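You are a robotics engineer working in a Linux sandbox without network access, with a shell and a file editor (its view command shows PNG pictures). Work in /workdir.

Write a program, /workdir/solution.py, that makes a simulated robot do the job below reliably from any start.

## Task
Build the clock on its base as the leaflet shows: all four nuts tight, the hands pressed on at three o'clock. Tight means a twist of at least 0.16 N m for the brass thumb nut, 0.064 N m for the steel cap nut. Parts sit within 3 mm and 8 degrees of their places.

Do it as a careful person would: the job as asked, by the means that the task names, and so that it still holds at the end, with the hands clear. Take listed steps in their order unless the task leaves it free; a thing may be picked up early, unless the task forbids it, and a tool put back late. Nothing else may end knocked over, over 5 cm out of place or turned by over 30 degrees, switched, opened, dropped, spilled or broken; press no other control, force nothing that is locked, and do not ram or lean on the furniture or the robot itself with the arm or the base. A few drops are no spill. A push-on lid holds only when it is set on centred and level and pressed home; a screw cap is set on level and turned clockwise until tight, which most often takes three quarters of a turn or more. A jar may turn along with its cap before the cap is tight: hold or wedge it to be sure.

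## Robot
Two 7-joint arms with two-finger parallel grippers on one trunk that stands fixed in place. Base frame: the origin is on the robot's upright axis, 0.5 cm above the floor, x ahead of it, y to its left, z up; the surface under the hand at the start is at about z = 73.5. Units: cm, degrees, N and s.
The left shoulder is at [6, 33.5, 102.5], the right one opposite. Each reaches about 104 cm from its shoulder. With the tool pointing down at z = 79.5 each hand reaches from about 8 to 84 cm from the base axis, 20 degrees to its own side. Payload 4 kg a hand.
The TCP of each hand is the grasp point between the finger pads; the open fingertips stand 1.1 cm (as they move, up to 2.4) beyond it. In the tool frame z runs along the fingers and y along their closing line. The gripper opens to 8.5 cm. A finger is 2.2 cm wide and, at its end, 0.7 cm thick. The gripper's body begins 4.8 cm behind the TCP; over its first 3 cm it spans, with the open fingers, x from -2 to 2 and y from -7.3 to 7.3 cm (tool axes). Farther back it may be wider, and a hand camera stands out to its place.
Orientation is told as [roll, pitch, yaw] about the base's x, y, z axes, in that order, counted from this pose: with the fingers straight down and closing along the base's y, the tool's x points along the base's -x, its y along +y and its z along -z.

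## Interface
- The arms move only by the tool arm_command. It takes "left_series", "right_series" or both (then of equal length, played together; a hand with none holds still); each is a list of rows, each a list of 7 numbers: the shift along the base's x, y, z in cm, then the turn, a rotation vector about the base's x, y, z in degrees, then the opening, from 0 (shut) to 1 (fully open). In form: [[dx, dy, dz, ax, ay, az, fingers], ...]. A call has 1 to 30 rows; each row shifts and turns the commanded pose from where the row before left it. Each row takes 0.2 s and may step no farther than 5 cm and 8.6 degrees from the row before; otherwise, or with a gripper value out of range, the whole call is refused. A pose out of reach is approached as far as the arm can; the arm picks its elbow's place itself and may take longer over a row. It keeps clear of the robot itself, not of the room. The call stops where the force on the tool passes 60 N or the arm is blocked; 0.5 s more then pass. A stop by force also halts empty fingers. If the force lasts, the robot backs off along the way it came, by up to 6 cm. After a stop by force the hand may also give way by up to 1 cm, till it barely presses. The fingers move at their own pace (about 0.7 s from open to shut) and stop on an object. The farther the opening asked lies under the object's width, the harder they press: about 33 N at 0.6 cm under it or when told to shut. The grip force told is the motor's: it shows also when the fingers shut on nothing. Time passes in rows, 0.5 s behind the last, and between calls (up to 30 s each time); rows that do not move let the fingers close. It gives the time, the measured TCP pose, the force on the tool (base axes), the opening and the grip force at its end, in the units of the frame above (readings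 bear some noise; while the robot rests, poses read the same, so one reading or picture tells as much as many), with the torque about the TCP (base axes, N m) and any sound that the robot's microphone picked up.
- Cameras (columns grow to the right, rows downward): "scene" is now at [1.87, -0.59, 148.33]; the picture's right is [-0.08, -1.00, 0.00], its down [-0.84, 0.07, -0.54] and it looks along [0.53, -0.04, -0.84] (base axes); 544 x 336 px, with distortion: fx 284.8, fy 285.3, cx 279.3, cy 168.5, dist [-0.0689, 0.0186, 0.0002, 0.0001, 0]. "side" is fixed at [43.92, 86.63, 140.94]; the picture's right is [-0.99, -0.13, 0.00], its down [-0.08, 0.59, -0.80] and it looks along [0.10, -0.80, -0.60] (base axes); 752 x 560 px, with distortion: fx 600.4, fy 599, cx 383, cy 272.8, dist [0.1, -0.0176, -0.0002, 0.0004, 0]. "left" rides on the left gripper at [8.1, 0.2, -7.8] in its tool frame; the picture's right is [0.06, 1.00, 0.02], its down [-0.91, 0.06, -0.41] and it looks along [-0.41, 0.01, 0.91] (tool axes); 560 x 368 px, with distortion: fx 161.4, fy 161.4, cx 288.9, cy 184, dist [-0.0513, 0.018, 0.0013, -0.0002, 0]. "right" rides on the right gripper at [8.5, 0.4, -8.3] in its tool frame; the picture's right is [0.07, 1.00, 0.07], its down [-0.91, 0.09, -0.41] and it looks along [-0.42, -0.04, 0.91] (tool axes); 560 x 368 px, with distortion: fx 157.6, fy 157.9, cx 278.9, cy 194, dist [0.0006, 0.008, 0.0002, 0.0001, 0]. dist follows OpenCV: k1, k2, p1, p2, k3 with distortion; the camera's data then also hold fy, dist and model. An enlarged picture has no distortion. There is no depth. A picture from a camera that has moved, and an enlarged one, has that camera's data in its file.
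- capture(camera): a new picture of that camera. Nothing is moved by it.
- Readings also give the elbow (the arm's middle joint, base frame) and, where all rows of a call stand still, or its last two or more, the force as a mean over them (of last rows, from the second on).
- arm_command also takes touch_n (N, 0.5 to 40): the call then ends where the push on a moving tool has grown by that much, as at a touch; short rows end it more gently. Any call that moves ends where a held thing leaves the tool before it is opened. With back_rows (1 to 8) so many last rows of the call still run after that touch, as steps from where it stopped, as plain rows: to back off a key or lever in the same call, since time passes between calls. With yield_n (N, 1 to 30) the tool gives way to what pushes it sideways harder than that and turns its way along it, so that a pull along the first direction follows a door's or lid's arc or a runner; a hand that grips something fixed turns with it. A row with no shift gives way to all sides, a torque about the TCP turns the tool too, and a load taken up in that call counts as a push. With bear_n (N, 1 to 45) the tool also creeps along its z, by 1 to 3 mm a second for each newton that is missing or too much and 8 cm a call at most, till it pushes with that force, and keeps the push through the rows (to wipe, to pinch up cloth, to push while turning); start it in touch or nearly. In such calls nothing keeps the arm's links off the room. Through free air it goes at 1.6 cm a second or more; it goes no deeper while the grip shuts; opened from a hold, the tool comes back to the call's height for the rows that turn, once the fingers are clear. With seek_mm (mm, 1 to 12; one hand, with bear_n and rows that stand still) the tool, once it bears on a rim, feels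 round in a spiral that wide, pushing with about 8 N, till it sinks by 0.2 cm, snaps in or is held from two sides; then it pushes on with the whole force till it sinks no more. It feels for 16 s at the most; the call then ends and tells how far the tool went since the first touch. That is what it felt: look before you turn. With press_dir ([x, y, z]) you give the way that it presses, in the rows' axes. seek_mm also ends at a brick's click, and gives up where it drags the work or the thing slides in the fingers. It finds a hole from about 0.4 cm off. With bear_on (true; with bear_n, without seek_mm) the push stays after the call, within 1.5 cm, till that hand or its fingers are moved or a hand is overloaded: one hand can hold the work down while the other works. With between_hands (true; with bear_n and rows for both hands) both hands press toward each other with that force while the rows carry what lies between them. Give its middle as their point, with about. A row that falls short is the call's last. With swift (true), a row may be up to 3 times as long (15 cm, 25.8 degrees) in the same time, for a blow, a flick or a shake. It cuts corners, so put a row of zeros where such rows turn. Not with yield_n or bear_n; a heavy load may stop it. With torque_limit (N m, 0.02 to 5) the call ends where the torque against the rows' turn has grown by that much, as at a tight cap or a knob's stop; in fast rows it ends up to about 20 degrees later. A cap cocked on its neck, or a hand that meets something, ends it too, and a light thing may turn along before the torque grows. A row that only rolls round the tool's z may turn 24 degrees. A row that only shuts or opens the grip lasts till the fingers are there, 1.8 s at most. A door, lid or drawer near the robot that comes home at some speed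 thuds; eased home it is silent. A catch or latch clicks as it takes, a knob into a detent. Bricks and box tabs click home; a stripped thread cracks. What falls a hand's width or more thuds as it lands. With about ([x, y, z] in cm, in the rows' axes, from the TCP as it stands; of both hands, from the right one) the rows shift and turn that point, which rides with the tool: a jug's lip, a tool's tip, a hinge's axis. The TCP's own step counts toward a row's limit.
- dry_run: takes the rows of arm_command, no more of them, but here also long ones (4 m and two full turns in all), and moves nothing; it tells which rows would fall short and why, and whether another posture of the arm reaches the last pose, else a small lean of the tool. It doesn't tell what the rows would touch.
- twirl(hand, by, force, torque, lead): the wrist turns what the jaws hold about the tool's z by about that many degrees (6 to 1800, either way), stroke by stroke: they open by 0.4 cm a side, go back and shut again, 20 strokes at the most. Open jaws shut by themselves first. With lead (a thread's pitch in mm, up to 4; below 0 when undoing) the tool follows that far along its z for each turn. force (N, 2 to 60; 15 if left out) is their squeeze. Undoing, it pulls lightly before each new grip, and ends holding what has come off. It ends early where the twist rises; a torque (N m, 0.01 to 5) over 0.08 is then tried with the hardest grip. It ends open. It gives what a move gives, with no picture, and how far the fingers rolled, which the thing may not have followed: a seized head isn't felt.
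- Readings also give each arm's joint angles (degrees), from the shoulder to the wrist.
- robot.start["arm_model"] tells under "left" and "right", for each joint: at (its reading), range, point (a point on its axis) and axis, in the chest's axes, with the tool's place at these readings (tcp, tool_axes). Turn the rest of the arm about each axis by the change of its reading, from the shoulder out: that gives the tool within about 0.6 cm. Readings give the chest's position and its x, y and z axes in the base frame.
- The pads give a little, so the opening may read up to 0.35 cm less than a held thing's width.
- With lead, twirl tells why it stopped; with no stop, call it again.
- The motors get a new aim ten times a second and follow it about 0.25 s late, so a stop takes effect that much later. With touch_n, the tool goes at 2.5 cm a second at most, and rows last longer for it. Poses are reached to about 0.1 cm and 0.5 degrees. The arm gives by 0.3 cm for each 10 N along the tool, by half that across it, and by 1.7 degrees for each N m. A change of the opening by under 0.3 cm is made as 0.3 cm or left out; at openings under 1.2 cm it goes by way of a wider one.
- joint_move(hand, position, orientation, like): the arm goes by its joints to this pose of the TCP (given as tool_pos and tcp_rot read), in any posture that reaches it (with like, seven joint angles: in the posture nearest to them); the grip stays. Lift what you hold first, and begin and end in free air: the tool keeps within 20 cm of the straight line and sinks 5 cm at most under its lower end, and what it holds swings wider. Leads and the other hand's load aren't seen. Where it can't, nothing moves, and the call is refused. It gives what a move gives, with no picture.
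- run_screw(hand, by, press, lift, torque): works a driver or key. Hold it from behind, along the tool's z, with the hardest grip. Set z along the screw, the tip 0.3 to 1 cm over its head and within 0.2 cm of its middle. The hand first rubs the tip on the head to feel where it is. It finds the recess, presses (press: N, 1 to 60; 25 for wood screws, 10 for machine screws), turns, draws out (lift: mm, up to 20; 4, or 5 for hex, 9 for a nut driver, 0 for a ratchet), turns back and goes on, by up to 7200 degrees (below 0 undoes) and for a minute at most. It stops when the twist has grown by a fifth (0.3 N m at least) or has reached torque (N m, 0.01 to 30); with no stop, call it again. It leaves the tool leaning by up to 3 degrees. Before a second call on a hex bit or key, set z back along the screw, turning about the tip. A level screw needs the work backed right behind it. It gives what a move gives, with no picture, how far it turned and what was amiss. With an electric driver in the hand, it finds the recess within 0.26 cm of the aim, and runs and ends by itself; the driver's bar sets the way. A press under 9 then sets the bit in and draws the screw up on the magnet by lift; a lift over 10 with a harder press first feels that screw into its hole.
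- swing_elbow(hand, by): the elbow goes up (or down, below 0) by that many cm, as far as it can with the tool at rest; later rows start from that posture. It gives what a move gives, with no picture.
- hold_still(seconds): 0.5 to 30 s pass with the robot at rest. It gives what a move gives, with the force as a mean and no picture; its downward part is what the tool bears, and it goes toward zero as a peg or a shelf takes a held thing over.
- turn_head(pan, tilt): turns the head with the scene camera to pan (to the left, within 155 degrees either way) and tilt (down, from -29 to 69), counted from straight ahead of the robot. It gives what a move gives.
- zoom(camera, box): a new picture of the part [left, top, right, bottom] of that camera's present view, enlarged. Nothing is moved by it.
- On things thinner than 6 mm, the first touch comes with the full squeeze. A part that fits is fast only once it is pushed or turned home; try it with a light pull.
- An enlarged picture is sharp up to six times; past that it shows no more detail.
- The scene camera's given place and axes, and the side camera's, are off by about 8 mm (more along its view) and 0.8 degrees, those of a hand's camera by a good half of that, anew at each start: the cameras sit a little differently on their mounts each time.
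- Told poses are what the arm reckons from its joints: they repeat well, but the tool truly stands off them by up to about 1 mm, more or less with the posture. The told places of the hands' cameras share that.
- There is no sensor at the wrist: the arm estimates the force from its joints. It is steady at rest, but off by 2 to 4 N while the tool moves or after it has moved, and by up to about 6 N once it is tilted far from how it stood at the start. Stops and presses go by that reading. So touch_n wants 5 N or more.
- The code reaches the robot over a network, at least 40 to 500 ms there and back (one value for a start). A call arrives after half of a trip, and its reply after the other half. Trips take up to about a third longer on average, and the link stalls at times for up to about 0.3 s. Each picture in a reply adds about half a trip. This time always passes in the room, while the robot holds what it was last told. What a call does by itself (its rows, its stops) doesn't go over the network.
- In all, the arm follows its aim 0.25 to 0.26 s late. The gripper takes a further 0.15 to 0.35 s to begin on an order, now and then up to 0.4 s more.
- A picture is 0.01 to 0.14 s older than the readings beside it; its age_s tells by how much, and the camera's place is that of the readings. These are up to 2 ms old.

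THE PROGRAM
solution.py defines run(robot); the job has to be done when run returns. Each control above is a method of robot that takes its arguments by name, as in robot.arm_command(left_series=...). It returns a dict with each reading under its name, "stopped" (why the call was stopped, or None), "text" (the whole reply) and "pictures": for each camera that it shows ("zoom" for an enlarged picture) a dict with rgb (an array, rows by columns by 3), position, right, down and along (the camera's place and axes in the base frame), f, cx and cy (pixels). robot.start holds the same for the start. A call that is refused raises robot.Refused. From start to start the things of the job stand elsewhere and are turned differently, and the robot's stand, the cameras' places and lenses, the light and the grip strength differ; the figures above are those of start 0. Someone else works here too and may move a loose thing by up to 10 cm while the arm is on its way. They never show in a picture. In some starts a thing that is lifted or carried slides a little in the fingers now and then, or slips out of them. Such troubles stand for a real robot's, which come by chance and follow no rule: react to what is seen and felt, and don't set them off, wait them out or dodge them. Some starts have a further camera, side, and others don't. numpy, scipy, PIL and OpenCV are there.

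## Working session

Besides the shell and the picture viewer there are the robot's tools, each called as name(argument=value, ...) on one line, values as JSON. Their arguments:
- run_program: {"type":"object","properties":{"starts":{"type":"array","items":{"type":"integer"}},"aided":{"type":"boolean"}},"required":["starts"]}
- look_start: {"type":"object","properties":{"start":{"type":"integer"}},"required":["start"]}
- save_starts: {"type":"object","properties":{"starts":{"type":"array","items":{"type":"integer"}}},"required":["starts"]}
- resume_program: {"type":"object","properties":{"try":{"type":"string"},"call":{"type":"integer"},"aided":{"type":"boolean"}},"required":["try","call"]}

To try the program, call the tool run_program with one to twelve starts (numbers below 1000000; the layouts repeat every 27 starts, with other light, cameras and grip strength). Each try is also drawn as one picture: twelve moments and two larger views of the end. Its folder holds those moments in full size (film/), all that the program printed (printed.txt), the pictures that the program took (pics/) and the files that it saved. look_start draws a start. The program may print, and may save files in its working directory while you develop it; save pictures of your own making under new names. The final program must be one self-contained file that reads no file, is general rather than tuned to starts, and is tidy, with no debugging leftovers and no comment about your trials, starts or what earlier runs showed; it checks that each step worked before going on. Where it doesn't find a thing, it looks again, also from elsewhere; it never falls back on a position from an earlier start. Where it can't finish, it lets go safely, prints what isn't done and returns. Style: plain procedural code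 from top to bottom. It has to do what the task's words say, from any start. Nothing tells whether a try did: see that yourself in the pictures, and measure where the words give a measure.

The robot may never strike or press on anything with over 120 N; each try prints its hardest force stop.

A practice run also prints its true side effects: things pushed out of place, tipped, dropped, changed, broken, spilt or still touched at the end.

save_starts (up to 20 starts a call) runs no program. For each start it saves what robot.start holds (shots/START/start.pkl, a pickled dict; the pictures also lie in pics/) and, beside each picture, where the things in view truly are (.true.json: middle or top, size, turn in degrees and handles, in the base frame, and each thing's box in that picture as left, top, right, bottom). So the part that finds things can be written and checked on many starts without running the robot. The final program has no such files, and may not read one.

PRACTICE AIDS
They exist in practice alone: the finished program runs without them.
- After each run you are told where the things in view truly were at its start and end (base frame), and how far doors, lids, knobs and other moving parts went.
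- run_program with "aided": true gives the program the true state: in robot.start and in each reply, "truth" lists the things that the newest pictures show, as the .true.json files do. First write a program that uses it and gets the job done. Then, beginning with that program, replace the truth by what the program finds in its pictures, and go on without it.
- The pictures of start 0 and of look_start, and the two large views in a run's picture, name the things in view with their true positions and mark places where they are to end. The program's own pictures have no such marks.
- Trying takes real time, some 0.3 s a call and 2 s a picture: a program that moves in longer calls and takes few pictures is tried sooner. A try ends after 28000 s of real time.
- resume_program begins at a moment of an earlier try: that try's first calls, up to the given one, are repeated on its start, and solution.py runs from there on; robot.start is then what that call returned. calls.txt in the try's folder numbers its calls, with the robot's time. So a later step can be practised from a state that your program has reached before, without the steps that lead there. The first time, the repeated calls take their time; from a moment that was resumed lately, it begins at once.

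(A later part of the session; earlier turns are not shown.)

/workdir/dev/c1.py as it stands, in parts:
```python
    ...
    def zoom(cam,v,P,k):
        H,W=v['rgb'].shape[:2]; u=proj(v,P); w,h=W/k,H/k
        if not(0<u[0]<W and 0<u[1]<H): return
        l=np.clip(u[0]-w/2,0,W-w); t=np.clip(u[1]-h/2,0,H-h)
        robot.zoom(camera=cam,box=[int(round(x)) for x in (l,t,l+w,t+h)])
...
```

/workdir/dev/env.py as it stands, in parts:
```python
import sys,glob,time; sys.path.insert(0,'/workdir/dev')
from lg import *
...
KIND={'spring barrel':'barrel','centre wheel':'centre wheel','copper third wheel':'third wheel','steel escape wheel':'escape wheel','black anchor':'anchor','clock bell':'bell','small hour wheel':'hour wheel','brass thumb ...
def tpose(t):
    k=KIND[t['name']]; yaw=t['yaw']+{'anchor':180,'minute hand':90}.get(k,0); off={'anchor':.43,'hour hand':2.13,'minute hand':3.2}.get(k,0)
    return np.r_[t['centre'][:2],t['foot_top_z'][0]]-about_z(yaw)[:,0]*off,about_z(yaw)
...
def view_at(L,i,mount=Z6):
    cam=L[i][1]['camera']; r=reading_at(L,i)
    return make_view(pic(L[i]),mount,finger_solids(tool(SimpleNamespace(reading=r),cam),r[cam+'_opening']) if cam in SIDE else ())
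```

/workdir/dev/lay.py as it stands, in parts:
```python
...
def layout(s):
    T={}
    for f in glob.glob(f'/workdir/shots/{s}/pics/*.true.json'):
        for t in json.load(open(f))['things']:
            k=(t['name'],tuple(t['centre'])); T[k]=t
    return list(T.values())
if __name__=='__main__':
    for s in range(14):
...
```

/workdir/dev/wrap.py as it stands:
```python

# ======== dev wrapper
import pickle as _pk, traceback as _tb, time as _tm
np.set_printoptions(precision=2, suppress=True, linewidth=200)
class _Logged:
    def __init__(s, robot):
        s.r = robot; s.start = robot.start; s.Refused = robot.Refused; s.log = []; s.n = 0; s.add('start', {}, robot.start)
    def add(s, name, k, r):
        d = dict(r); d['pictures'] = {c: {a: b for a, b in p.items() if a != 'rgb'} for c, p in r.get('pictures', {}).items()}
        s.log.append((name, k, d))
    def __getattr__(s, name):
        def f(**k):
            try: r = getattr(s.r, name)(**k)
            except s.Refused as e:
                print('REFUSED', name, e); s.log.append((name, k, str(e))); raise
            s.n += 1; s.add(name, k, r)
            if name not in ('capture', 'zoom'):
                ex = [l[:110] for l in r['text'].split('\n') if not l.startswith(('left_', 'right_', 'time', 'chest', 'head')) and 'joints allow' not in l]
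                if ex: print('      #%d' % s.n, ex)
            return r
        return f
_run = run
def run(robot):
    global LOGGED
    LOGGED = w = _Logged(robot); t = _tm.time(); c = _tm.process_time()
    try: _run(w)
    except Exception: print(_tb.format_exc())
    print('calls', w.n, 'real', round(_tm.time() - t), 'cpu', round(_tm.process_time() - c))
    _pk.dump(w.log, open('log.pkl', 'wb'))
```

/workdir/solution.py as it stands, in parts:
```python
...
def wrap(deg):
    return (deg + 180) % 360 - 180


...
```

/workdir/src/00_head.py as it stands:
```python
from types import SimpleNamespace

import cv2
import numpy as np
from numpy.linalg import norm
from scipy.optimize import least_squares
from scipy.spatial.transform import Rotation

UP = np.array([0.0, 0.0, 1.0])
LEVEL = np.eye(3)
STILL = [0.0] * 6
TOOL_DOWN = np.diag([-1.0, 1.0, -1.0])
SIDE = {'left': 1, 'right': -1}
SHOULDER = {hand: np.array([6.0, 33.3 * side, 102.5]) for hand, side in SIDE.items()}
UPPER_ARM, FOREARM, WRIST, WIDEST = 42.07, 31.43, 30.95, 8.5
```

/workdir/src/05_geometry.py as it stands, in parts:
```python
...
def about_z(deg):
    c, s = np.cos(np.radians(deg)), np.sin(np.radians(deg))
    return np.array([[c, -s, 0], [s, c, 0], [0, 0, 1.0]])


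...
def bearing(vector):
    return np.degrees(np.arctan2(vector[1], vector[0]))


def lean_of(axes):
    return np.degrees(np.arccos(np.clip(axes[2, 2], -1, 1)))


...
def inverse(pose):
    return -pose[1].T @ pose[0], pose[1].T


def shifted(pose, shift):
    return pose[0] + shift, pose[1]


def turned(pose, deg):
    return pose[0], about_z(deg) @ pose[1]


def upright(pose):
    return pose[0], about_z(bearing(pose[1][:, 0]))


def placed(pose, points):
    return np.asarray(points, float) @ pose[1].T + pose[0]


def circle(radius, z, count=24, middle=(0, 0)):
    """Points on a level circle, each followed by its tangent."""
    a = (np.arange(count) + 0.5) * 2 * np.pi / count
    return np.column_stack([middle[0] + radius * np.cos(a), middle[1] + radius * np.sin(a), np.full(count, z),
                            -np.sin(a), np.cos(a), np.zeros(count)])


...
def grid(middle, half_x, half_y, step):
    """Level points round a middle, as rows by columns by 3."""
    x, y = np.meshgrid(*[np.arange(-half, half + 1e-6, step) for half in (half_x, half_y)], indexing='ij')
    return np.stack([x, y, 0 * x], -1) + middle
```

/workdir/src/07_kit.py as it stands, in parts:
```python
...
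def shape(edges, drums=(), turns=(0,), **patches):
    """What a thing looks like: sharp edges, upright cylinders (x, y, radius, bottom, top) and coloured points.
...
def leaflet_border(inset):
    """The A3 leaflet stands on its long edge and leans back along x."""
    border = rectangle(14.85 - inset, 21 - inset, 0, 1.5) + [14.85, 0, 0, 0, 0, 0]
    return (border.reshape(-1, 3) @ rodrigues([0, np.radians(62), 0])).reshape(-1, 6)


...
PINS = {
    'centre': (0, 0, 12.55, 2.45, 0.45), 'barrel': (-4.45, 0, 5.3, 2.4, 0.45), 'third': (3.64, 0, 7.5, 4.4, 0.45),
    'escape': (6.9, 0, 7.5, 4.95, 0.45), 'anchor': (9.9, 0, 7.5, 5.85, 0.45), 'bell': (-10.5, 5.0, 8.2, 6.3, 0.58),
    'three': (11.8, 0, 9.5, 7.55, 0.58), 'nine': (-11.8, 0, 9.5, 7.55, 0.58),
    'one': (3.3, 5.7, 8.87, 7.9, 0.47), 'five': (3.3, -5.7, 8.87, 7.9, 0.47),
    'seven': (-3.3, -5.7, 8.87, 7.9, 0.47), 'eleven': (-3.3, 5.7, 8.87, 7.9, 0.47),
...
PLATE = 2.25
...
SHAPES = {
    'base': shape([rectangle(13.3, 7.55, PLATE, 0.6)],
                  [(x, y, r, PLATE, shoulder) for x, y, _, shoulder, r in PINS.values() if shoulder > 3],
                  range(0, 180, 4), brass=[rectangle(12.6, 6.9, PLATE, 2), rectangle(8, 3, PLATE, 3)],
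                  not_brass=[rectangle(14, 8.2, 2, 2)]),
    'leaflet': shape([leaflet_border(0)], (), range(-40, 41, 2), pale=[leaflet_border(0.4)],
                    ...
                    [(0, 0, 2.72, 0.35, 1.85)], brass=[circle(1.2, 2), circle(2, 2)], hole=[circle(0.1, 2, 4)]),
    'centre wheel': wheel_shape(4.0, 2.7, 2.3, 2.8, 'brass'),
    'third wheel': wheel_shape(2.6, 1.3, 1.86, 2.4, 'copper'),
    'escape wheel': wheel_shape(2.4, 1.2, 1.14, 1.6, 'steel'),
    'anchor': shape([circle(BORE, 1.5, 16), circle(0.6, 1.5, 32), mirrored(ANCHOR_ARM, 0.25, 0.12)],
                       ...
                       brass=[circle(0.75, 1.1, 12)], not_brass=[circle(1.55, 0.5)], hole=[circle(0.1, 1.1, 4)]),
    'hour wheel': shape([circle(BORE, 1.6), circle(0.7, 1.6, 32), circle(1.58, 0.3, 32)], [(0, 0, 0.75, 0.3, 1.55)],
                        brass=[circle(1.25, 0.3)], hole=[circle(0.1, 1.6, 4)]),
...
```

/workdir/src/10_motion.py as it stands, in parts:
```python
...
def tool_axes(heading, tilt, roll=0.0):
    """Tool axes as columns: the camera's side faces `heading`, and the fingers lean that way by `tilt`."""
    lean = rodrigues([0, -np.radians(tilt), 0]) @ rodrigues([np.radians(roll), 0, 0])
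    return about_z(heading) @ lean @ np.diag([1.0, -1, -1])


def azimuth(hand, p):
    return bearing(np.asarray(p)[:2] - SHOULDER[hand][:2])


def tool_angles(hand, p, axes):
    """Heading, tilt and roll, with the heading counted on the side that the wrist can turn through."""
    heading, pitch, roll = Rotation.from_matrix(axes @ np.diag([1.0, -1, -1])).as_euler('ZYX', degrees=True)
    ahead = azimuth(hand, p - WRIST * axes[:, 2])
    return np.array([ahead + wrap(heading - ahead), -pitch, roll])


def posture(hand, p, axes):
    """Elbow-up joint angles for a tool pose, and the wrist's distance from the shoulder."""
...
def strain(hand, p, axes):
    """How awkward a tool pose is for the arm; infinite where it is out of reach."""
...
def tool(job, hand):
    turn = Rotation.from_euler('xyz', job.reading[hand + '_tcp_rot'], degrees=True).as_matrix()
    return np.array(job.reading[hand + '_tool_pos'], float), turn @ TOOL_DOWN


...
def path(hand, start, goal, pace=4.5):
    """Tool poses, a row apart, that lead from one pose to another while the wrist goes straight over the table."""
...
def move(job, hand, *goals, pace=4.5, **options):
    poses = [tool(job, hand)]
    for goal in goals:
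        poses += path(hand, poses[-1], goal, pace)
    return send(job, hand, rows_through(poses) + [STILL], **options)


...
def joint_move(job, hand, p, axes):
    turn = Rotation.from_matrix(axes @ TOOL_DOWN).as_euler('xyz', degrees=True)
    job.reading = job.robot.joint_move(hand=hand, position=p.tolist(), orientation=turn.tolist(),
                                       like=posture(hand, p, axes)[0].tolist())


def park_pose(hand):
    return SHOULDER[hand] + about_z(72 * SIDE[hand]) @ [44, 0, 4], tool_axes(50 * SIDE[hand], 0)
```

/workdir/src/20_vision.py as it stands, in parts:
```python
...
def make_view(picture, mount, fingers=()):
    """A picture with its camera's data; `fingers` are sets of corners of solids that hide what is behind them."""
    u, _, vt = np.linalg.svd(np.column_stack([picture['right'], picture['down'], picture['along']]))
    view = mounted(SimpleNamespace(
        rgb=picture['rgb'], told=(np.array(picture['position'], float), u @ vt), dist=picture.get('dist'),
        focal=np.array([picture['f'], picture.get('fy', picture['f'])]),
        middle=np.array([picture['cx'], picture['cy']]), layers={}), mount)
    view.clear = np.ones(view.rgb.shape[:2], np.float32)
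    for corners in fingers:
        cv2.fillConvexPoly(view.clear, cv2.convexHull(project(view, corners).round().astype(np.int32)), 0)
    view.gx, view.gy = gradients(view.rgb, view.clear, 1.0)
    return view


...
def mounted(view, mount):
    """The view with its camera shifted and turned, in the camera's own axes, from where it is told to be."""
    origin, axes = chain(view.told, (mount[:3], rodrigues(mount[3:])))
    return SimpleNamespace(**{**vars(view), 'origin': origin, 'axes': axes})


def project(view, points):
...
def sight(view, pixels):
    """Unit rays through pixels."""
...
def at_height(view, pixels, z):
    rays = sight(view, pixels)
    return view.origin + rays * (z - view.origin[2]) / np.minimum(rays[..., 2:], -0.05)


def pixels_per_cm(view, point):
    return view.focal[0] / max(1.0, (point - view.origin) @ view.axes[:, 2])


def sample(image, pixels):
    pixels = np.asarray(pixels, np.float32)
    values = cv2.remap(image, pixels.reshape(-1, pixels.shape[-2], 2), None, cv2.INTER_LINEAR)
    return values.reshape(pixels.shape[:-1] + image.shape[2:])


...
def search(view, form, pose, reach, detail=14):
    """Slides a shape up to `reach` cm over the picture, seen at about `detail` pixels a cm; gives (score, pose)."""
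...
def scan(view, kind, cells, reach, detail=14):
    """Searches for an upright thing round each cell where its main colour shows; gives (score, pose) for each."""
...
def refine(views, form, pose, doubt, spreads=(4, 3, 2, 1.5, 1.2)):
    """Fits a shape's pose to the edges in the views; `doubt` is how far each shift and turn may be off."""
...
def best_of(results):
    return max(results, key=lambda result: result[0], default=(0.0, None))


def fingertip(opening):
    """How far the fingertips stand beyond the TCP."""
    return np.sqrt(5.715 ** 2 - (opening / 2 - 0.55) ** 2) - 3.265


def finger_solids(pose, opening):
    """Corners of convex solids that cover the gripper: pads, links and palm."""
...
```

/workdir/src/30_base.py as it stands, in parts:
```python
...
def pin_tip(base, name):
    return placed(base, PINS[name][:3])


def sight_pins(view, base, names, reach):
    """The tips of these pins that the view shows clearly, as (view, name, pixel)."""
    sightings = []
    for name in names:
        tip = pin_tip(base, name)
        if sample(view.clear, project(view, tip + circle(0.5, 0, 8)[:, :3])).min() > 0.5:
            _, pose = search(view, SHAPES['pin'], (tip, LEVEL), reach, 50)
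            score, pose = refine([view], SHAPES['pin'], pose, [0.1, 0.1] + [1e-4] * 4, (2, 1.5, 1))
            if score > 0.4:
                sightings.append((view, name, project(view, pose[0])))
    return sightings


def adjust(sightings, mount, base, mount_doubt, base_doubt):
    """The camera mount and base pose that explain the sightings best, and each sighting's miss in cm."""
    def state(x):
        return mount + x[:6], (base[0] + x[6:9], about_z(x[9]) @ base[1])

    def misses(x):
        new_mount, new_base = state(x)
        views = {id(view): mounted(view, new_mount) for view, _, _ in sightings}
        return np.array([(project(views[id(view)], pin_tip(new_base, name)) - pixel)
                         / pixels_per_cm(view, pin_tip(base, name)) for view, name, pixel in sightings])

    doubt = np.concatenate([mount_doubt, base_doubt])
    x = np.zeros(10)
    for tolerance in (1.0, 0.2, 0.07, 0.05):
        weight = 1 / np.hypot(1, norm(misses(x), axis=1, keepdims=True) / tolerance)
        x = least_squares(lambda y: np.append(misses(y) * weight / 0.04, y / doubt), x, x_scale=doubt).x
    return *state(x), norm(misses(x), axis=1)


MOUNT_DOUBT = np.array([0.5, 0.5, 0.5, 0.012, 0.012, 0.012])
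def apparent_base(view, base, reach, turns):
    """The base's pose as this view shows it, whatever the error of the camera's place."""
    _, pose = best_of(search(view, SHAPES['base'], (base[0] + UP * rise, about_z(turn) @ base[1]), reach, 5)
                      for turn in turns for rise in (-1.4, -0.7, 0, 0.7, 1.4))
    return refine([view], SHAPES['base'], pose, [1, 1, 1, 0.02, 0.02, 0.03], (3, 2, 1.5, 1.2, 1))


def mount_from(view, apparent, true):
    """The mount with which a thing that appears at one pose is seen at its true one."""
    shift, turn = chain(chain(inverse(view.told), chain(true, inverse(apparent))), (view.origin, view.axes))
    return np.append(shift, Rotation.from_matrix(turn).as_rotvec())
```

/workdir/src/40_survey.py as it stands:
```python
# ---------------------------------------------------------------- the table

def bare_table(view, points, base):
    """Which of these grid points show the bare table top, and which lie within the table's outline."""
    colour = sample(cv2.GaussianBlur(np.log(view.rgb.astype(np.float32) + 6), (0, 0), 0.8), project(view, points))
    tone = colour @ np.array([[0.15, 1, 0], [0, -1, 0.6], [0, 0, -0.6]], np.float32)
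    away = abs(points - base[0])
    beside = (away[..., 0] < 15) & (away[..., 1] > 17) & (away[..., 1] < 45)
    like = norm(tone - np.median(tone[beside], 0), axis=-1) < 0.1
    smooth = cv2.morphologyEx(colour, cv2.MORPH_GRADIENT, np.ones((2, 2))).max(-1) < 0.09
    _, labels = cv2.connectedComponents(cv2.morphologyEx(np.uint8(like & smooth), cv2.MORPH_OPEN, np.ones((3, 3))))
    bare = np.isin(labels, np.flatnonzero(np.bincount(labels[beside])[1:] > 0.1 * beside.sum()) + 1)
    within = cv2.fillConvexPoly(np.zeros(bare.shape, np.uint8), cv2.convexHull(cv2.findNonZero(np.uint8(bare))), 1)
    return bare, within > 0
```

View /tmp/a.png

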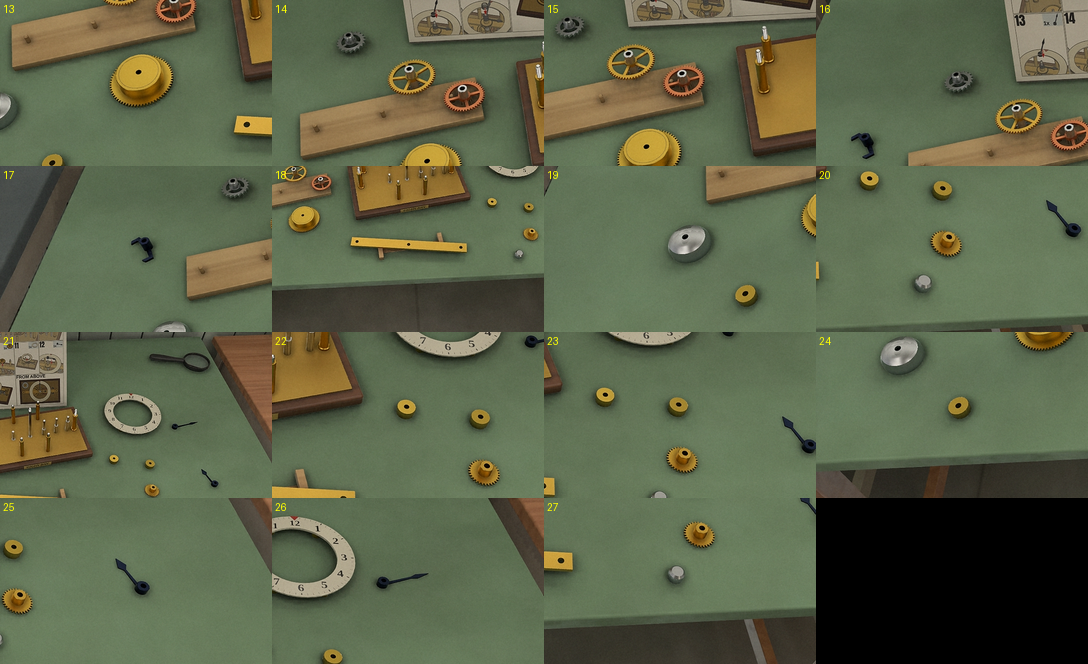

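```bash
cd /workdir && python3 - <<'E'
s=open('src/20_vision.py').read()
a=s.index('def fingertip(')
s=s[:a]+'''def lens(job, camera):
    """A camera's whole view from where it stands now, to aim by."""
    view = job.lenses[camera]
    if camera in SIDE:
        view.told = chain(tool(job, camera), job.brackets[camera])
    return mounted(view, job.mounts[camera])


def look(job, camera, box=None):
    if box is None:
        picture = job.robot.capture(camera=camera)['pictures'][camera]
    else:
        picture = job.robot.zoom(camera=camera, box=[int(round(x)) for x in box])['pictures']['zoom']
    fingers = []
    if camera in SIDE:
        solids = gripper_solids(job.reading[camera + '_opening'])[:4]
        fingers = [placed(tool(job, camera), corners * [1, side, 1]) for corners in solids for side in (-1, 1)]
    return make_view(picture, job.mounts[camera], fingers)


def look_at(job, camera, points, rim):
    """An enlarged view of these points and `rim` cm round them."""
    wide = lens(job, camera)
    pixels, margin = project(wide, points), rim * pixels_per_cm(wide, points.mean(0))
    low, high = np.clip([pixels.min(0) - margin, pixels.max(0) + margin], 0, wide.size)
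    size = wide.size * max(((high - low) / wide.size).max(), 1 / 6)
    corner = np.clip((low + high - size) / 2, 0, wide.size - size)
    return look(job, camera, [*corner, *(corner + size)] if size[0] < 0.85 * wide.size[0] else None)


def close_ups(job, camera, points, rim):
    """Fully enlarged views that between them show the points, each with the indices of its own."""
    wide = lens(job, camera)
    pixels = project(wide, points)
    todo = np.flatnonzero(((pixels > 0) & (pixels < wide.size)).all(1))
    while len(todo):
        first = todo[pixels[todo, 0].argmin()]
        span = np.maximum(wide.size / 6 - 2 * rim * pixels_per_cm(wide, points[first]), 1)
        corners = [pixels[first] - span * [0.01, part] for part in np.linspace(0.01, 0.99, 7)]
        group = max((todo[((pixels[todo] >= c) & (pixels[todo] <= c + span)).all(1)] for c in corners), key=len)
        yield look_at(job, camera, points[group], rim), group
        todo = np.setdiff1d(todo, group)


'''
s=s.replace("middle=np.array([picture['cx'], picture['cy']]), layers={}), mount)","middle=np.array([picture['cx'], picture['cy']]), size=np.array(picture['rgb'].shape[1::-1]), layers={}), mount)")
open('src/20_vision.py','w').write(s)

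open('src/15_room.py','w').write('''# ---------------------------------------------------------------- keeping clear

def fingertip(opening):
    """How far the fingertips stand beyond the TCP."""
    return np.sqrt(5.715 ** 2 - (opening / 2 - 0.55) ** 2) - 3.265


def gripper_solids(opening):
    """Corners of convex solids that cover the gripper's +y half: pad, two links, palm, body and camera."""
    gap, tip = opening / 2 - 0.05, fingertip(opening) + 0.05
    sections = [
        (-1.15, 1.15, [(gap, tip), (gap + 0.8, tip), (gap + 1.45, tip - 0.6), (gap + 1.45, tip - 4), (gap, tip - 4)]),
        (-1.8, 1.8, [(gap, tip - 3.6), (gap + 3.1, tip - 4.4), (6.5 + gap / 3.5, -6.5 - gap / 2), (gap, tip - 5.2)]),
        (-2, 2, [(gap, tip - 4.3), (gap + 1.4, tip - 4.3), (2, -7.5), (0.6, -7.5)]),
        (-2, 2, [(-1, -4.8), (2.2, -4.8), (4.2, -8), (-1, -8)]),
        (-5.5, 4, [(-4, -8), (4.2, -8), (4.2, -WRIST), (-4, -WRIST)]),
        (4, 10.5, [(-4, -7.5), (4.5, -7.5), (4.5, -14), (-4, -14)])]
    return [np.array([(x, y, z) for y, z in corners for x in ends]) for *ends, corners in sections]


@lru_cache
def gripper_faces(opening):
    """The planes of these solids, scaled so that those farther from the fingertips ask for more room."""
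    return [np.unique(ConvexHull(corners).equations.round(4), axis=0) / scale
            for corners, scale in zip(gripper_solids(opening), (1, 2, 2, 2, 4, 4))]


def room(points, pose, opening):
    """How far the gripper at this pose keeps from the points."""
    local = placed(inverse(pose), points)
    local[:, 1] = abs(local[:, 1])
    local = local[(local[:, 1] < 10) & (abs(local[:, 0] - 2.5) < 12)]
    return min((faces[:, :3] @ local.T + faces[:, 3:]).max(0).min(initial=1.0) for faces in gripper_faces(opening))


def crowding(gap):
    return np.inf if gap < 0.08 else 4 * max(0.0, 0.6 - gap) ** 2


def bulk(kind, pose):
    return placed(pose, np.vstack([SHAPES[kind].edges[::2, :3], SHAPES[kind].patches[0][1]]))


def obstacles(job, without=None):
    """Points on the leaflet, the clock as built so far and the loose parts."""
    clock = [circle(r if z <= shoulder else 0.3, z, 6, (x, y))[:, :3] for x, y, tip, shoulder, r in PINS.values()
             for z in (shoulder - 1.5, *np.linspace(shoulder, tip, int(tip - shoulder) + 2))]
    clock += [grid(PLATE * UP, 14.5, 8.75, 1.25).reshape(-1, 3)] + [bulk(*fitted) for fitted in job.fitted]
    loose = [bulk(part.kind, part.pose) for part in job.loose if part is not without]
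    return np.vstack([job.leaflet, placed(job.base, np.vstack(clock))] + loose)


def aloft(job, pose, load=np.zeros((1, 3))):
    """The tool pose raised until the fingers and their load (points in the tool's axes) pass over the clock."""
    hang = max(2.7, -(load @ pose[1][2]).min())
    return shifted(pose, UP * max(0.0, job.base[0][2] + 14.2 + hang - pose[0][2]))


def drawn_in(hand, pose, by):
    away = (pose[0] - SHOULDER[hand]) * [1, 1, 0]
    return shifted(pose, -away / norm(away) * np.clip(norm(away) - 42, 0, by))


def route_trouble(job, hand, stations, load):
    """Above zero where the way through these poses is out of reach or comes near the leaflet."""
    trouble = 0.0
    for pose in (pose for a, b in zip(stations, stations[1:]) for pose in path(hand, a, b, 3)):
        gap = min(room(job.leaflet, pose, WIDEST), cdist(placed(pose, load), job.leaflet).min(initial=9) / 6)
        trouble += max(0.0, 0.6 - gap) + 0.3 * np.isinf(strain(hand, *pose))
    return trouble


def travel(job, hand, goal, load=np.zeros((1, 3))):
    """Takes the tool up, and over to above the goal; the other hand makes way first."""
    if job.at_work not in (None, hand):
        park(job)
    job.at_work = hand
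    start, end = aloft(job, tool(job, hand), load), aloft(job, goal, load)
    routes = [[start, end]] + [[start, *(shifted(drawn_in(hand, pose, by), UP * rise) for pose in (start, end)), end]
                               for rise in (0, 14) for by in (8, 16, 26, 40)]
    if route_trouble(job, hand, routes[0], load) > 0:
        routes.sort(key=lambda route: route_trouble(job, hand, route, load))
    if move(job, hand, *routes[0]) == 'out of reach':
        joint_move(job, hand, *end)


def park(job):
    if job.at_work:
        travel(job, job.at_work, park_pose(job.at_work))
        job.at_work = None


''')
s=open('src/00_head.py').read()
s=s.replace("from types","from functools import lru_cache\nfrom types").replace("from scipy.spatial.transform","from scipy.spatial import ConvexHull\nfrom scipy.spatial.distance import cdist\nfrom scipy.spatial.transform")
open('src/00_head.py','w').write(s)

s=open('src/30_base.py').read()
a=s.index('def sight_pins('); b=s.index('def adjust(')
s=s[:a]+'''def sight_pins(job, hand, base, names, reach):
    """The tips of these pins that the hand's camera shows clearly, as (view, name, pixel)."""
    tips = np.array([pin_tip(base, name) for name in names]).reshape(-1, 3)
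    sightings = []
    for view, group in close_ups(job, hand, tips, 0.8 + reach):
        for k in group:
            if sample(view.clear, project(view, tips[k] + circle(0.5, 0, 8)[:, :3])).min() > 0.5:
                _, pose = search(view, SHAPES['pin'], (tips[k], LEVEL), reach, 50)
                score, pose = refine([view], SHAPES['pin'], pose, [0.1, 0.1] + [1e-4] * 4, (2, 1.5, 1))
                if score > 0.4:
                    sightings.append((view, names[k], project(view, pose[0])))
    return sightings


'''+s[b:]
s+='''def find_base(job, height):
    """The base's pose by the scene camera, though maybe the wrong way round."""
    for head in ((0, 52), (30, 50), (-30, 50)):
        view = look_round(job, *head)
        score, pose = best_of(scan(view, 'base', grid([60, 0, height], 32, 48, 8).reshape(-1, 3), 5))
        if pose:
            view = look_at(job, 'scene', bulk('base', pose), 6)
            score, pose = best_of(apparent_base(view, turned(pose, half), 4, (-3, 0, 3)) for half in (0, 180))
        if score > 0.5:
            return upright(pose)
    raise GiveUp('the base is not to be seen')


def overview(job, hand, turn, tilt):
    """Brings the hand's camera over the base; gives the base as it shows there and the sightings of its pins."""
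    axes = tool_axes(azimuth(hand, job.base[0]) - turn * SIDE[hand], tilt)
    over = job.base[0] + UP * (21 - tilt / 25) - (axes @ job.brackets[hand][0]) * [1, 1, 0], axes
    out = about_z(azimuth(hand, job.base[0]))[:, 0]
    travel(job, hand, min((shifted(over, out * by) for by in range(-30, 15)), key=lambda pose: (
        0.3 * norm(pose[0] - over[0]) + strain(hand, *pose) + 9 * crowding(room(job.leaflet, pose, WIDEST)))))
    view = look_at(job, hand, bulk('base', job.base), 5)
    bases = [apparent_base(view, turned(job.base, half), 4, (-3, -1.5, 0, 1.5, 3))[1] for half in job.ways_round]
    sightings = [sight_pins(job, hand, base, list(PINS), 0.3) for base in bases]
    counts = [len(found) for found in sightings]
    if np.ptp(counts) >= 3:
        job.base, job.ways_round = turned(job.base, job.ways_round[np.argmax(counts)]), (0,)
    return max(sightings, key=len) if len(job.ways_round) == 1 else []


def calibrate(job, hand):
    """Finds how the hand's camera truly sits, and the base with it, from the pins seen from five sides."""
    sightings = []
    for turn, tilt in 2 * ((-100, 5), (-45, 25), (0, 45), (45, 25), (100, 5)):
        found = overview(job, hand, turn, tilt)
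        if len(found) >= 5:
            sightings.append(found)
            job.mounts[hand], job.base, misses = adjust(sum(sightings, []), np.zeros(6), job.base, MOUNT_DOUBT,
                                                        [3, 3, 3, 5])
            note('calibrate', hand, len(found), job.mounts[hand] * [1, 1, 1, 57, 57, 57], job.base[0], np.percentile(misses, [50, 90]))
            if len(sightings) >= 5 and np.median(misses) < 0.07:
                return
    raise GiveUp(f"the {hand} hand's camera does not show the pins of the base")


def align_scene_camera(job):
    view = look_at(job, 'scene', bulk('base', job.base), 6)
    score, apparent = apparent_base(view, job.base, 4, (-2, 0, 2))
    if score > 0.5:
        job.mounts['scene'] = mount_from(view, apparent, job.base)


'''
open('src/30_base.py','w').write(s)

s=open('src/20_vision.py').read()
s=s.replace('''def look_at(''','''def look_round(job, pan, tilt):
    job.reading = job.robot.turn_head(pan=pan, tilt=tilt)
    job.lenses['scene'] = look(job, 'scene')
    return job.lenses['scene']


def look_at(''')
open('src/20_vision.py','w').write(s)

s=open('src/40_survey.py').read()
s+='''def covered(view, things, points, rim):
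    """Which points show within `rim` pixels of one of the things, each a (kind, pose)."""
    mask = np.zeros(view.clear.shape, np.float32)
    for kind, pose in things:
        hull = cv2.convexHull(project(view, bulk(kind, pose)).round().astype(np.int32))
        cv2.polylines(cv2.fillConvexPoly(mask, hull, 1), [hull], True, 1, 2 * rim + 1)
    return sample(mask, project(view, points)) > 0.5


def by_red_mark(view, pose):
    """The dial's pose turned so that its y axis points to the red mark."""
    ring = circle(7.55, 1.5, 360)[:, :3]
    r, g, b = np.log(sample(view.rgb, project(view, placed(pose, ring))) + 6.0).T
    redness = np.convolve(np.tile(r - g, 3), np.hanning(9), 'same')[360:720]
    return turned(pose, bearing(ring[redness.argmax()]) - 90)


def spot(view, kind, pose, reach):
    """Finds a part that stands within `reach` of a pose, however it is turned; gives (score, pose)."""
    form = SHAPES[kind]
    score, pose = best_of(search(view, form, (pose[0], about_z(turn)), reach) for turn in form.turns)
    if kind == 'dial':
        pose = by_red_mark(view, pose)
    return score, refine([view], form, pose, [0.1, 0.1, 1e-3, 1e-4, 1e-4, 0.04])[1]


def apart(kind, pose, things):
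    return all(cdist(bulk(kind, pose)[:, :2], placed(other, SHAPES[name].patches[0][1])[:, :2]).min() > 0.4
               for name, other in things)


def survey(job, kinds, head=(0, 52)):
    """Maps the table by the scene camera: the leaflet, the loose parts of these kinds, clutter and bare ground."""
    park(job)
    view = look_round(job, *head)
    points = grid(job.base[0], 45, 85, 0.5)
    bare, within = bare_table(view, points, job.base)
    coarse = points[::16, ::16][within[::16, ::16]]
    fixed, found = [('base', job.base)], []
    score, pose = best_of(scan(view, 'leaflet', coarse, 5))
    if score > 0.3:
        fixed.append(('leaflet', pose))
        job.leaflet = placed(pose, np.vstack([leaflet_border(inset) for inset in np.arange(0, 14, 2)])[:, :3])
    for kind in sorted({'bridge', 'dial'} & set(kinds)):
        score, pose = best_of(result for result in scan(view, kind, coarse + 1.2 * UP * (kind == 'bridge'), 5)
                              if not covered(view, fixed, [result[1][0]], 0))
        if score > 0.25:
            found.append((kind, spot(look_at(job, 'scene', bulk(kind, pose), 2), kind, pose, 1.5)[1]))
    busy = cv2.dilate(cv2.erode(np.uint8(within), np.ones((7, 7))) & ~bare, np.ones((5, 5))) > 0
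    cells = points[::6, ::6][busy[::6, ::6]]
    cells = cells[~covered(view, fixed + [thing for thing in found if thing[0] == 'bridge'], cells + UP, 0)]
    results = {kind: [] for kind in SMALL_PARTS if kind in kinds}
    for close, group in close_ups(job, 'scene', cells, 4) if results else ():
        for kind in results:
            results[kind] += scan(close, kind, cells[group], 1.8)
    for kind in results:
        for score, pose in sorted(results[kind], key=lambda result: -result[0]):
            if score < 0.28 or sum(name == kind for name, _ in found) == kinds.count(kind):
                break
            if apart(kind, pose, found) and not covered(view, fixed, [pose[0] + UP], 0):
                found.append((kind, pose))
                note('survey', kind, round(score, 2), pose[0], off_truth(job, kind, pose))
    job.loose = [SimpleNamespace(kind=kind, pose=pose) for kind, pose in found]
    job.clutter = points[within & ~bare & ~covered(view, fixed + found, points, 3)] + UP
    job.bare = points[::6, ::6][cv2.distanceTransform(np.uint8(bare), cv2.DIST_L2, 3)[::6, ::6] > 7]


'''
open('src/40_survey.py','w').write(s)

s=open('src/07_kit.py').read()
s=s.rstrip('\n')+'''
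SMALL_PARTS = ['barrel', 'centre wheel', 'third wheel', 'hour wheel', 'minute hand', 'hour hand', 'anchor',
               'thumb nut', 'escape wheel', 'bell', 'cap nut']

# A part's height, its width where it is gripped, and how far the fingers reach down from its top.
GRIPS = {
    'barrel': (2.0, 5.45, 1.3), 'centre wheel': (4.0, 1.25, 1.0), 'third wheel': (2.6, 1.25, 1.0),
    'escape wheel': (2.4, 1.25, 0.95), 'anchor': (1.5, 1.25, 1.0), 'bell': (2.1, 4.8, 1.9), 'bridge': (0.5, 2.2, 0.75),
    'thumb nut': (1.1, 2.2, 0.85), 'hour wheel': (1.6, 1.5, 1.05), 'dial': (1.5, 2.5, 0.9),
    'hour hand': (0.9, 1.5, 0.62), 'minute hand': (0.9, 1.5, 0.62), 'cap nut': (1.4, 1.8, 1.1),
}

# The leaflet's steps: part, pin, height of its foot when it is home, and its direction where that matters.
STEPS = [
    ('barrel', 'barrel', 2.35, None), ('centre wheel', 'centre', 2.43, None), ('third wheel', 'third', 4.43, None),
    ('escape wheel', 'escape', 4.95, None), ('anchor', 'anchor', 5.85, 180), ('bell', 'bell', 4.4, None),
    ('bridge', 'centre', 7.57, 0), ('thumb nut', 'three', 8.07, None), ('thumb nut', 'nine', 8.07, None),
    ('thumb nut', 'bell', 6.5, None), ('hour wheel', 'centre', 8.07, None), ('dial', 'centre', 7.9, 0),
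    ('hour hand', 'centre', 9.75, 0), ('minute hand', 'centre', 10.65, 90), ('cap nut', 'centre', 11.55, None),
]


class GiveUp(Exception):
    """The job cannot go on."""


'''
open('src/07_kit.py','w').write(s)

open('src/45_planning.py','w').write('''# ---------------------------------------------------------------- choosing a hand and a hold

def holds(kind):
    """Ways to hold a part, as (cost, tool pose in the part's frame)."""
    height, width, depth = GRIPS[kind]
    places = [(0.0, (0, 0), 0)]
    if kind == 'bridge':
        places = [(0.5 * abs(x), (x, 0), heading) for x in (0, -2.5, 2.5, -4, 4) for heading in (0, 180)]
    elif kind == 'dial':
        places = [(0.0, 6.58 * about_z(a)[:2, 0], a + b) for a in range(0, 360, 10) for b in (-90, 90)
                  if not 40 < a % 180 < 80 and not 100 < a % 180 < 140]
    elif len(SHAPES[kind].turns) > 1:
        places = [(0.0, (0, 0), heading) for heading in range(0, 360, 10)]
    for tilt, aside, cost in ((0, 0, 0), (0, 0.45, 0.6), (12, 0.3, 0.8), (22, 0.55, 1.3), (32, 0.7, 2), (42, 0.7, 3.2)):
        for extra, (x, y), heading in places:
            axes = tool_axes(heading, tilt)
            touch = np.array([x, y, height - depth + (1.1 - aside) * np.sin(np.radians(tilt))])
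            yield cost + extra, (touch - axes @ [-aside, 0, fingertip(width)], axes)


def like_poses(kind, pose):
    """The poses in which a part looks the same as in this one."""
    step = 180 if kind == 'bridge' else 360 if kind == 'dial' or len(SHAPES[kind].turns) > 1 else 10
    return [turned(upright(pose), turn) for turn in range(0, 360, step)]


def load_of(kind, hold):
    return np.vstack([bulk(kind, inverse(hold))[::3], inverse(hold)[0]])


def reach_cost(job, hand, pose, load):
    return (strain(hand, *pose) + strain(hand, *aloft(job, pose, load))) / 2 + 0.001 * abs(posture(hand, *pose)[0][6])


def ways_to_take(job, hand, kind, pose, hold, around):
    """Gives (cost, tool pose, opening) for each way to take the part from this pose."""
    load = load_of(kind, hold)
    for at in (chain(like, hold) for like in like_poses(kind, pose)):
        cost = reach_cost(job, hand, at, load)
        for extra, play in ((0, 1.4), (0.5, 0.6)) if cost < np.inf else ():
            opening = GRIPS[kind][1] + play
            cramp = crowding(room(around, at, opening)) + min(2.0, crowding(room(job.clutter, at, opening)))
            yield cost + extra + cramp, at, opening


def ways_to_put(job, hand, kind, pose, hold, around, fall):
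    """Gives (cost, tool pose, drop) for each way to put the part there, letting go up to `fall` cm early."""
    load = load_of(kind, hold)
    for at in (chain(like, hold) for like in like_poses(kind, pose)):
        cost = reach_cost(job, hand, at, load)
        for drop in (0, 0.7, 1.4, 2.1) if cost < np.inf else ():
            if drop <= fall:
                yield cost + drop + crowding(room(around, shifted(at, UP * drop), GRIPS[kind][1] + 0.5)), at, drop


def cheapest(ways):
    return min(ways, key=lambda way: way[0], default=(np.inf, None, None))


def plan(job, part, source, target, fall=0.0):
    """The best way for one hand to bring a part from one pose to another."""
    around = obstacles(job, part)
    best = SimpleNamespace(cost=np.inf)
    for cost, hold in holds(part.kind):
        for hand in SIDE if cost < best.cost else ():
            put_cost, put, drop = cheapest(ways_to_put(job, hand, part.kind, target, hold, around, fall))
            if cost + put_cost < best.cost:
                take_cost, take, opening = cheapest(ways_to_take(job, hand, part.kind, source, hold, around))
                if cost + put_cost + take_cost < best.cost:
                    best = SimpleNamespace(cost=cost + put_cost + take_cost, hand=hand, hold=hold, take=take,
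                                           opening=opening, put=put, drop=drop)
    return best


''')
s=open('dev/env.py').read()
s=s.replace("finger_solids(tool(SimpleNamespace(reading=r),cam),r[cam+'_opening'])","[placed(tool(SimpleNamespace(reading=r),cam),c*[1,sd,1]) for c in gripper_solids(r[cam+'_opening'])[:4] for sd in (-1,1)]")
s+='''
def note(*a): print(*a)
def off_truth(*a): return ''
'''
open('dev/env.py','w').write(s)
E
cat > dev/t_plan.py <<'E'
import sys; sys.path.insert(0,'/workdir/dev')
from env import *
from lay import layout
def mkjob(s):
    T=[(KIND[t['name']],tpose(t)) for t in layout(s)]
    return SimpleNamespace(base=dict(T)['base'],loose=[SimpleNamespace(kind=k,pose=p) for k,p in T if k!='base'],fitted=[],leaflet=np.zeros((0,3)),clutter=np.zeros((0,3)))
if __name__=='__main__':
  for s in map(int,sys.argv[1:]):
    job=mkjob(s); out=[]; t0=time.time()
    for kind,pin,z,yaw in STEPS:
        seat=(np.r_[PINS[pin][:2],z],about_z(yaw or 0)); fall=2.1 if kind in('barrel','centre wheel','third wheel','hour wheel') else 1.4 if kind in('escape wheel',) else .7 if kind in('anchor','bell','bridge') else 0
        p,part=min(((plan(job,q,q.pose,chain(job.base,seat),fall),q) for q in job.loose if q.kind==kind),key=lambda x:x[0].cost)
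        out.append(f"{kind[:3]}{kind.split()[-1][0]} "+(f"{p.hand[0]}{tool_angles(p.hand,*p.put)[1]:.0f}/{p.cost:.1f}"+(f"d{p.drop}" if p.drop else '') if p.cost<99 else 'NONE'))
        job.loose=[q for q in job.loose if q is not part]; job.fitted.append((kind,seat))
    print(s,' '.join(out).replace('-0/','0/'),round(time.time()-t0))
E
(python3 dev/t_plan.py 0 1 2 3 4 5 6 & python3 dev/t_plan.py 7 8 9 10 11 12 13 > /tmp/o; wait; cat /tmp/o)
```

```text
0 barb l0/0.9 cenw l0/1.2d0.7 thiw l0/0.2 escw r0/0.0 anca r0/0.6 belb l0/0.0 brib l0/0.2 thun r0/0.6 thun r0/0.6 thun r0/0.1 houw l0/0.3 diad r0/0.2 houh r0/0.4 minh r0/1.3 capn l0/0.4 1
1 barb l0/0.9 cenw l0/1.2d0.7 thiw l0/0.1 escw l0/0.2 anca NONE belb l12/1.0 brib l0/0.2 thun l12/1.2 thun l12/1.1 thun l32/2.2 houw l0/0.3 diad r12/0.9 houh r22/2.0 minh r22/1.8 capn l0/0.2 1
2 barb l32/3.2 cenw l32/2.5 thiw l42/3.8 escw l42/3.8 anca r0/0.8 belb r22/1.4 brib r12/1.3 thun r0/0.8 thun r12/1.3 thun l22/1.5 houw r22/1.6 diad r0/0.1 houh r12/1.1 minh r12/1.1 capn r12/1.1 1
3 barb l22/3.7d1.4 cenw l22/1.9 thiw l32/2.2 escw l22/1.6 anca r0/0.9 belb l22/1.5 brib r12/1.5 thun r0/0.6 thun l12/1.4 thun l22/1.4 houw r12/1.2 diad r0/0.1 houh r12/1.1 minh r12/1.2 capn r12/1.0 1
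4 barb l0/0.9 cenw l12/1.5 thiw l0/0.1 escw l12/0.8 anca l0/0.6 belb l0/0.0 brib l0/0.6 thun l0/0.6 thun l0/0.6 thun l0/0.0 houw l0/0.3 diad l22/1.5 houh l0/0.5 minh r22/1.8 capn l0/0.2 1
5 barb l32/5.3d2.1 cenw l32/2.5 thiw l32/2.6 escw r22/1.6 anca r12/1.4 belb l42/4.8d0.7 brib r22/1.7 thun r0/0.9 thun l32/2.3 thun r32/2.7 houw l32/2.4 diad r0/0.6 houh r22/1.8 minh r22/2.1 capn r12/1.5 1
6 barb l0/0.9 cenw l0/1.2d0.7 thiw l0/0.0 escw l0/0.1 anca l0/1.0 belb l0/0.0 brib l0/0.2 thun l12/1.2 thun l0/1.3 thun l12/1.2 houw l12/1.1 diad r0/0.9 houh r12/1.7 minh r12/1.5 capn l0/0.2 1
7 barb l0/0.9 cenw l12/1.5 thiw l12/1.7 escw l12/0.9 anca NONE belb l0/0.0 brib l0/0.6 thun l22/1.7 thun l0/0.6 thun l0/0.1 houw l22/1.6 diad r22/1.9 houh l32/2.3 minh NONE capn l12/1.0 1
8 barb r0/1.0 cenw l12/1.5 thiw l12/1.7 escw l12/1.1 anca r0/0.6 belb l0/0.0 brib r0/0.3 thun r0/0.6 thun l0/0.6 thun r12/0.9 houw r12/1.1 diad r22/1.5 houh r0/0.5 minh r0/0.9 capn l12/1.2 1
9 barb l0/0.9 cenw l0/1.3d0.7 thiw l12/0.9 escw l12/1.0 anca l0/0.8 belb l0/0.0 brib l0/0.2 thun l0/1.0 thun l0/0.6 thun l12/0.8 houw l0/0.3 diad l12/1.1 houh l22/1.7 minh r22/2.3 capn l0/0.2 1
10 barb l12/1.4 cenw l32/2.5 thiw r32/2.3 escw l22/1.5 anca r0/0.7 belb l12/0.8 brib r12/1.2 thun r0/0.6 thun r12/1.3 thun l22/1.3 houw l12/1.4 diad r0/0.1 houh r12/1.1 minh r12/1.4 capn r12/1.0 1
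11 barb l12/1.4 cenw l12/1.6 thiw r22/1.4 escw r0/0.1 anca NONE belb r12/1.0 brib r0/0.2 thun r0/0.6 thun l12/1.2 thun r12/1.1 houw r0/0.3 diad r0/0.1 houh r0/0.3 minh r0/0.6 capn r0/0.3 1
12 barb l0/0.9 cenw l0/1.3d0.7 thiw l0/0.2 escw l0/0.5 anca l12/1.8 belb l0/0.0 brib l0/0.2 thun l12/1.2 thun l12/1.3 thun l22/1.3 houw l0/0.3 diad r0/0.3 houh r12/1.0 minh NONE capn l0/0.4 1
13 barb l0/1.1 cenw l12/1.5 thiw l12/1.2 escw l12/0.9 anca r0/0.6 belb l12/0.8 brib l0/0.7 thun r0/0.6 thun l0/0.6 thun l12/0.8 houw l0/0.8 diad r0/0.1 houh r12/1.1 minh r12/1.3 capn l22/1.6 1
```

```bash
cd /workdir && python3 - <<'E'
s=open('src/45_planning.py').read()
s=s.replace("return [turned(upright(pose), turn) for turn in range(0, 360, step)]","return [(pose[0], pose[1] @ about_z(turn)) for turn in range(0, 360, step)]")
s=s.replace('''def load_of(''','''def nearest_like(kind, pose, axes):
    """The pose, turned as near to these axes as the part's symmetry allows."""
    likes = like_poses(kind, pose)
    if len(likes) > 2:
        return pose[0], pose[1] @ about_z(bearing(axes[:, 0] @ pose[1]))
    return max(likes, key=lambda like: like[1][:, 0] @ axes[:, 0])


def load_of(''')
open('src/45_planning.py','w').write(s)
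open('src/50_handling.py','w').write('''# ---------------------------------------------------------------- taking a part

def vantage(job, hand, pose, load=np.zeros((1, 3))):
    """A tool pose some way off this one, for a second line of sight."""
    heading = tool_angles(hand, *pose)[0]
    others = [aloft(job, shifted(pose, 9 * about_z(heading + a)[:, 0]), load) for a in (180, 135, 225, 90, 270, 0)]
    return min(others, key=lambda other: max(0.5, strain(hand, *other)) + crowding(room(job.leaflet, other, WIDEST)))


def inspect(job, part, way):
    """Finds the part's exact pose from high up and from just above it; false if it is not where it was."""
    hand, kind, form = way.hand, part.kind, SHAPES[part.kind]
    planned = chain(way.take, inverse(way.hold))
    job.opening[hand] = WIDEST
    travel(job, hand, vantage(job, hand, way.take))
    score, pose = spot(look_at(job, hand, bulk(kind, planned), 3), kind, planned, 2.5)
    note('spot', kind, round(score, 2), off_truth(job, kind, pose))
    if score < 0.15:
        return False
    part.pose = pose = nearest_like(kind, pose, planned[1])
    high = look_at(job, hand, bulk(kind, pose), 0.8)
    hover = shifted(way.take, pose[0] - planned[0] + UP * (GRIPS[kind][2] + 2.3))
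    job.opening[hand] = way.opening
    travel(job, hand, hover)
    move(job, hand, hover, pace=3)
    low = look_at(job, hand, bulk(kind, shifted(pose, 0.5 * UP)), 1.0)
    top = pose[0] + UP * GRIPS[kind][0]
    heights = job.base[0][2] + GRIPS[kind][0] + np.arange(-0.3, 1.8, 0.3)
    _, pose = best_of(search(low, form, shifted(pose, at_height(high, project(high, top), z) - top), 0.3, 30)
                      for z in heights)
    score, pose = refine([high, low], form, pose, [0.2, 0.2, 0.3, 0.03, 0.03, 0.05], (6, 4, 3, 2, 1.5, 1.2))
    part.pose = nearest_like(kind, pose, planned[1])
    note('inspect', kind, round(score, 2), off_truth(job, kind, pose), 'lean', lean_of(pose[1]).round(1), keep=(kind, pose, job.mounts[hand]))
    return score > 0.25


''')
open('dev/c2.py','w').write('''
def run(robot):
    job = SimpleNamespace(robot=robot, reading=robot.start, opening=dict.fromkeys(SIDE, WIDEST), at_work=None,
                          mounts={camera: np.zeros(6) for camera in (*SIDE, 'scene')}, ways_round=(0, 180),
                          leaflet=np.zeros((0, 3)), fitted=[], loose=[])
    job.lenses = {hand: make_view(robot.start['pictures'][hand], np.zeros(6)) for hand in SIDE}
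    job.brackets = {hand: chain(inverse(tool(job, hand)), job.lenses[hand].told) for hand in SIDE}
    for hand in SIDE:
        joint_move(job, hand, *park_pose(hand))
    job.base = find_base(job, 73.5)
    survey(job, [])
    for hand in SIDE:
        calibrate(job, hand)
        note('base', off_truth(job, 'base', job.base), keep=job.base)
    park(job)
    align_scene_camera(job)
    survey(job, [step[0] for step in STEPS])
    ways = []
    for part in job.loose:
        kind, pin, z, yaw = [s for s in STEPS if s[0] == part.kind][0]
        way = plan(job, part, part.pose, chain(job.base, (np.r_[PINS[pin][:2], z], about_z(yaw or 0))), 2.1)
        if way.cost == np.inf: way = plan(job, part, part.pose, part.pose)
        ways.append((way, part))
    for way, part in sorted(ways, key=lambda w: w[0].hand):
        note(part.kind, way.hand, round(way.cost, 1), tool_angles(way.hand, *way.take))
        inspect(job, part, way)
''')
open('dev/wrap.py','w').write('''

# ======== dev wrapper
import pickle as _pk, traceback as _tb, time as _tm
np.set_printoptions(precision=2, suppress=True, linewidth=200)
_KIND = {'spring barrel':'barrel','centre wheel':'centre wheel','copper third wheel':'third wheel','steel escape wheel':'escape wheel','black anchor':'anchor','clock bell':'bell','small hour wheel':'hour wheel','brass thumb nut':'thumb nut','short hour hand':'hour hand','long minute hand':'minute hand','steel cap nut':'cap nut','brass bridge':'bridge','dial ring':'dial','clock base':'base'}
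_NOTES = []; _KEPT = []
def note(*a, keep=None):
    _NOTES.append('#%d t%.0f ' % (LOGGED.n, LOGGED.t) + ' '.join(str(round(float(x), 2) if isinstance(x, (float, np.floating)) else x) for x in a))
    if keep is not None: _KEPT.append((LOGGED.n, a[0], keep))
def _tpose(t):
    k = _KIND[t['name']]; yaw = t['yaw'] + {'anchor': 180, 'minute hand': 90}.get(k, 0); off = {'anchor': .43, 'hour hand': 2.13, 'minute hand': 3.2}.get(k, 0)
    return np.r_[t['centre'][:2], t['foot_top_z'][0]] - about_z(yaw)[:, 0] * off, yaw, t['tilt']
def off_truth(job, kind, pose):
    T = [_tpose(t) for t in LOGGED.truth if _KIND.get(t['name']) == kind]
    if not T: return '-'
    p, yaw, tilt = min(T, key=lambda t: norm(t[0] - pose[0]))
    return 'off %s %s tilt %s' % (pose[0] - p, round(wrap(bearing(pose[1][:, 0]) - yaw), 1) if len(like_poses(kind, pose)) < 3 else '', tilt)
class _Logged:
    def __init__(s, robot):
        s.r = robot; s.start = robot.start; s.Refused = robot.Refused; s.log = []; s.n = 0; s.t = 0; s.truth = []; s.add('start', {}, robot.start)
    def add(s, name, k, r):
        d = dict(r); d['pictures'] = {c: {a: b for a, b in p.items() if a != 'rgb'} for c, p in r.get('pictures', {}).items()}
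        s.log.append((name, k, d)); s.t = r.get('time', s.t)
        if d['pictures']: s.truth = r.get('truth') or []
    def __getattr__(s, name):
        def f(**k):
            try: r = getattr(s.r, name)(**k)
            except s.Refused as e:
                note('REFUSED', name, e); raise
            s.n += 1; s.add(name, k, r)
            if name not in ('capture', 'zoom'):
                ex = [l[:100] for l in r['text'].split('\\n') if not l.startswith(('left_', 'right_', 'time', 'chest', 'head')) and 'joints allow' not in l and 'as was asked' not in l and 'amount asked' not in l]
                if ex: note('  >>', ex)
            return r
        return f
_run = run
def run(robot):
    global LOGGED
    LOGGED = w = _Logged(robot); t = _tm.time(); c = _tm.process_time()
    try: _run(w)
    except Exception: note(_tb.format_exc())
    note('calls', w.n, 'real', round(_tm.time() - t), 'cpu', round(_tm.process_time() - c))
    _pk.dump(w.log, open('log.pkl', 'wb')); _pk.dump(_KEPT, open('kept.pkl', 'wb')); open('notes.txt', 'w').write('\\n'.join(_NOTES) + '\\n')
''')
E
cat src/*.py dev/c2.py dev/wrap.py > solution.py; python3 -c "import solution"; python3 -m pyflakes solution.py 2>&1 | head
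```

```text
python3.13: No module named pyflakes
```

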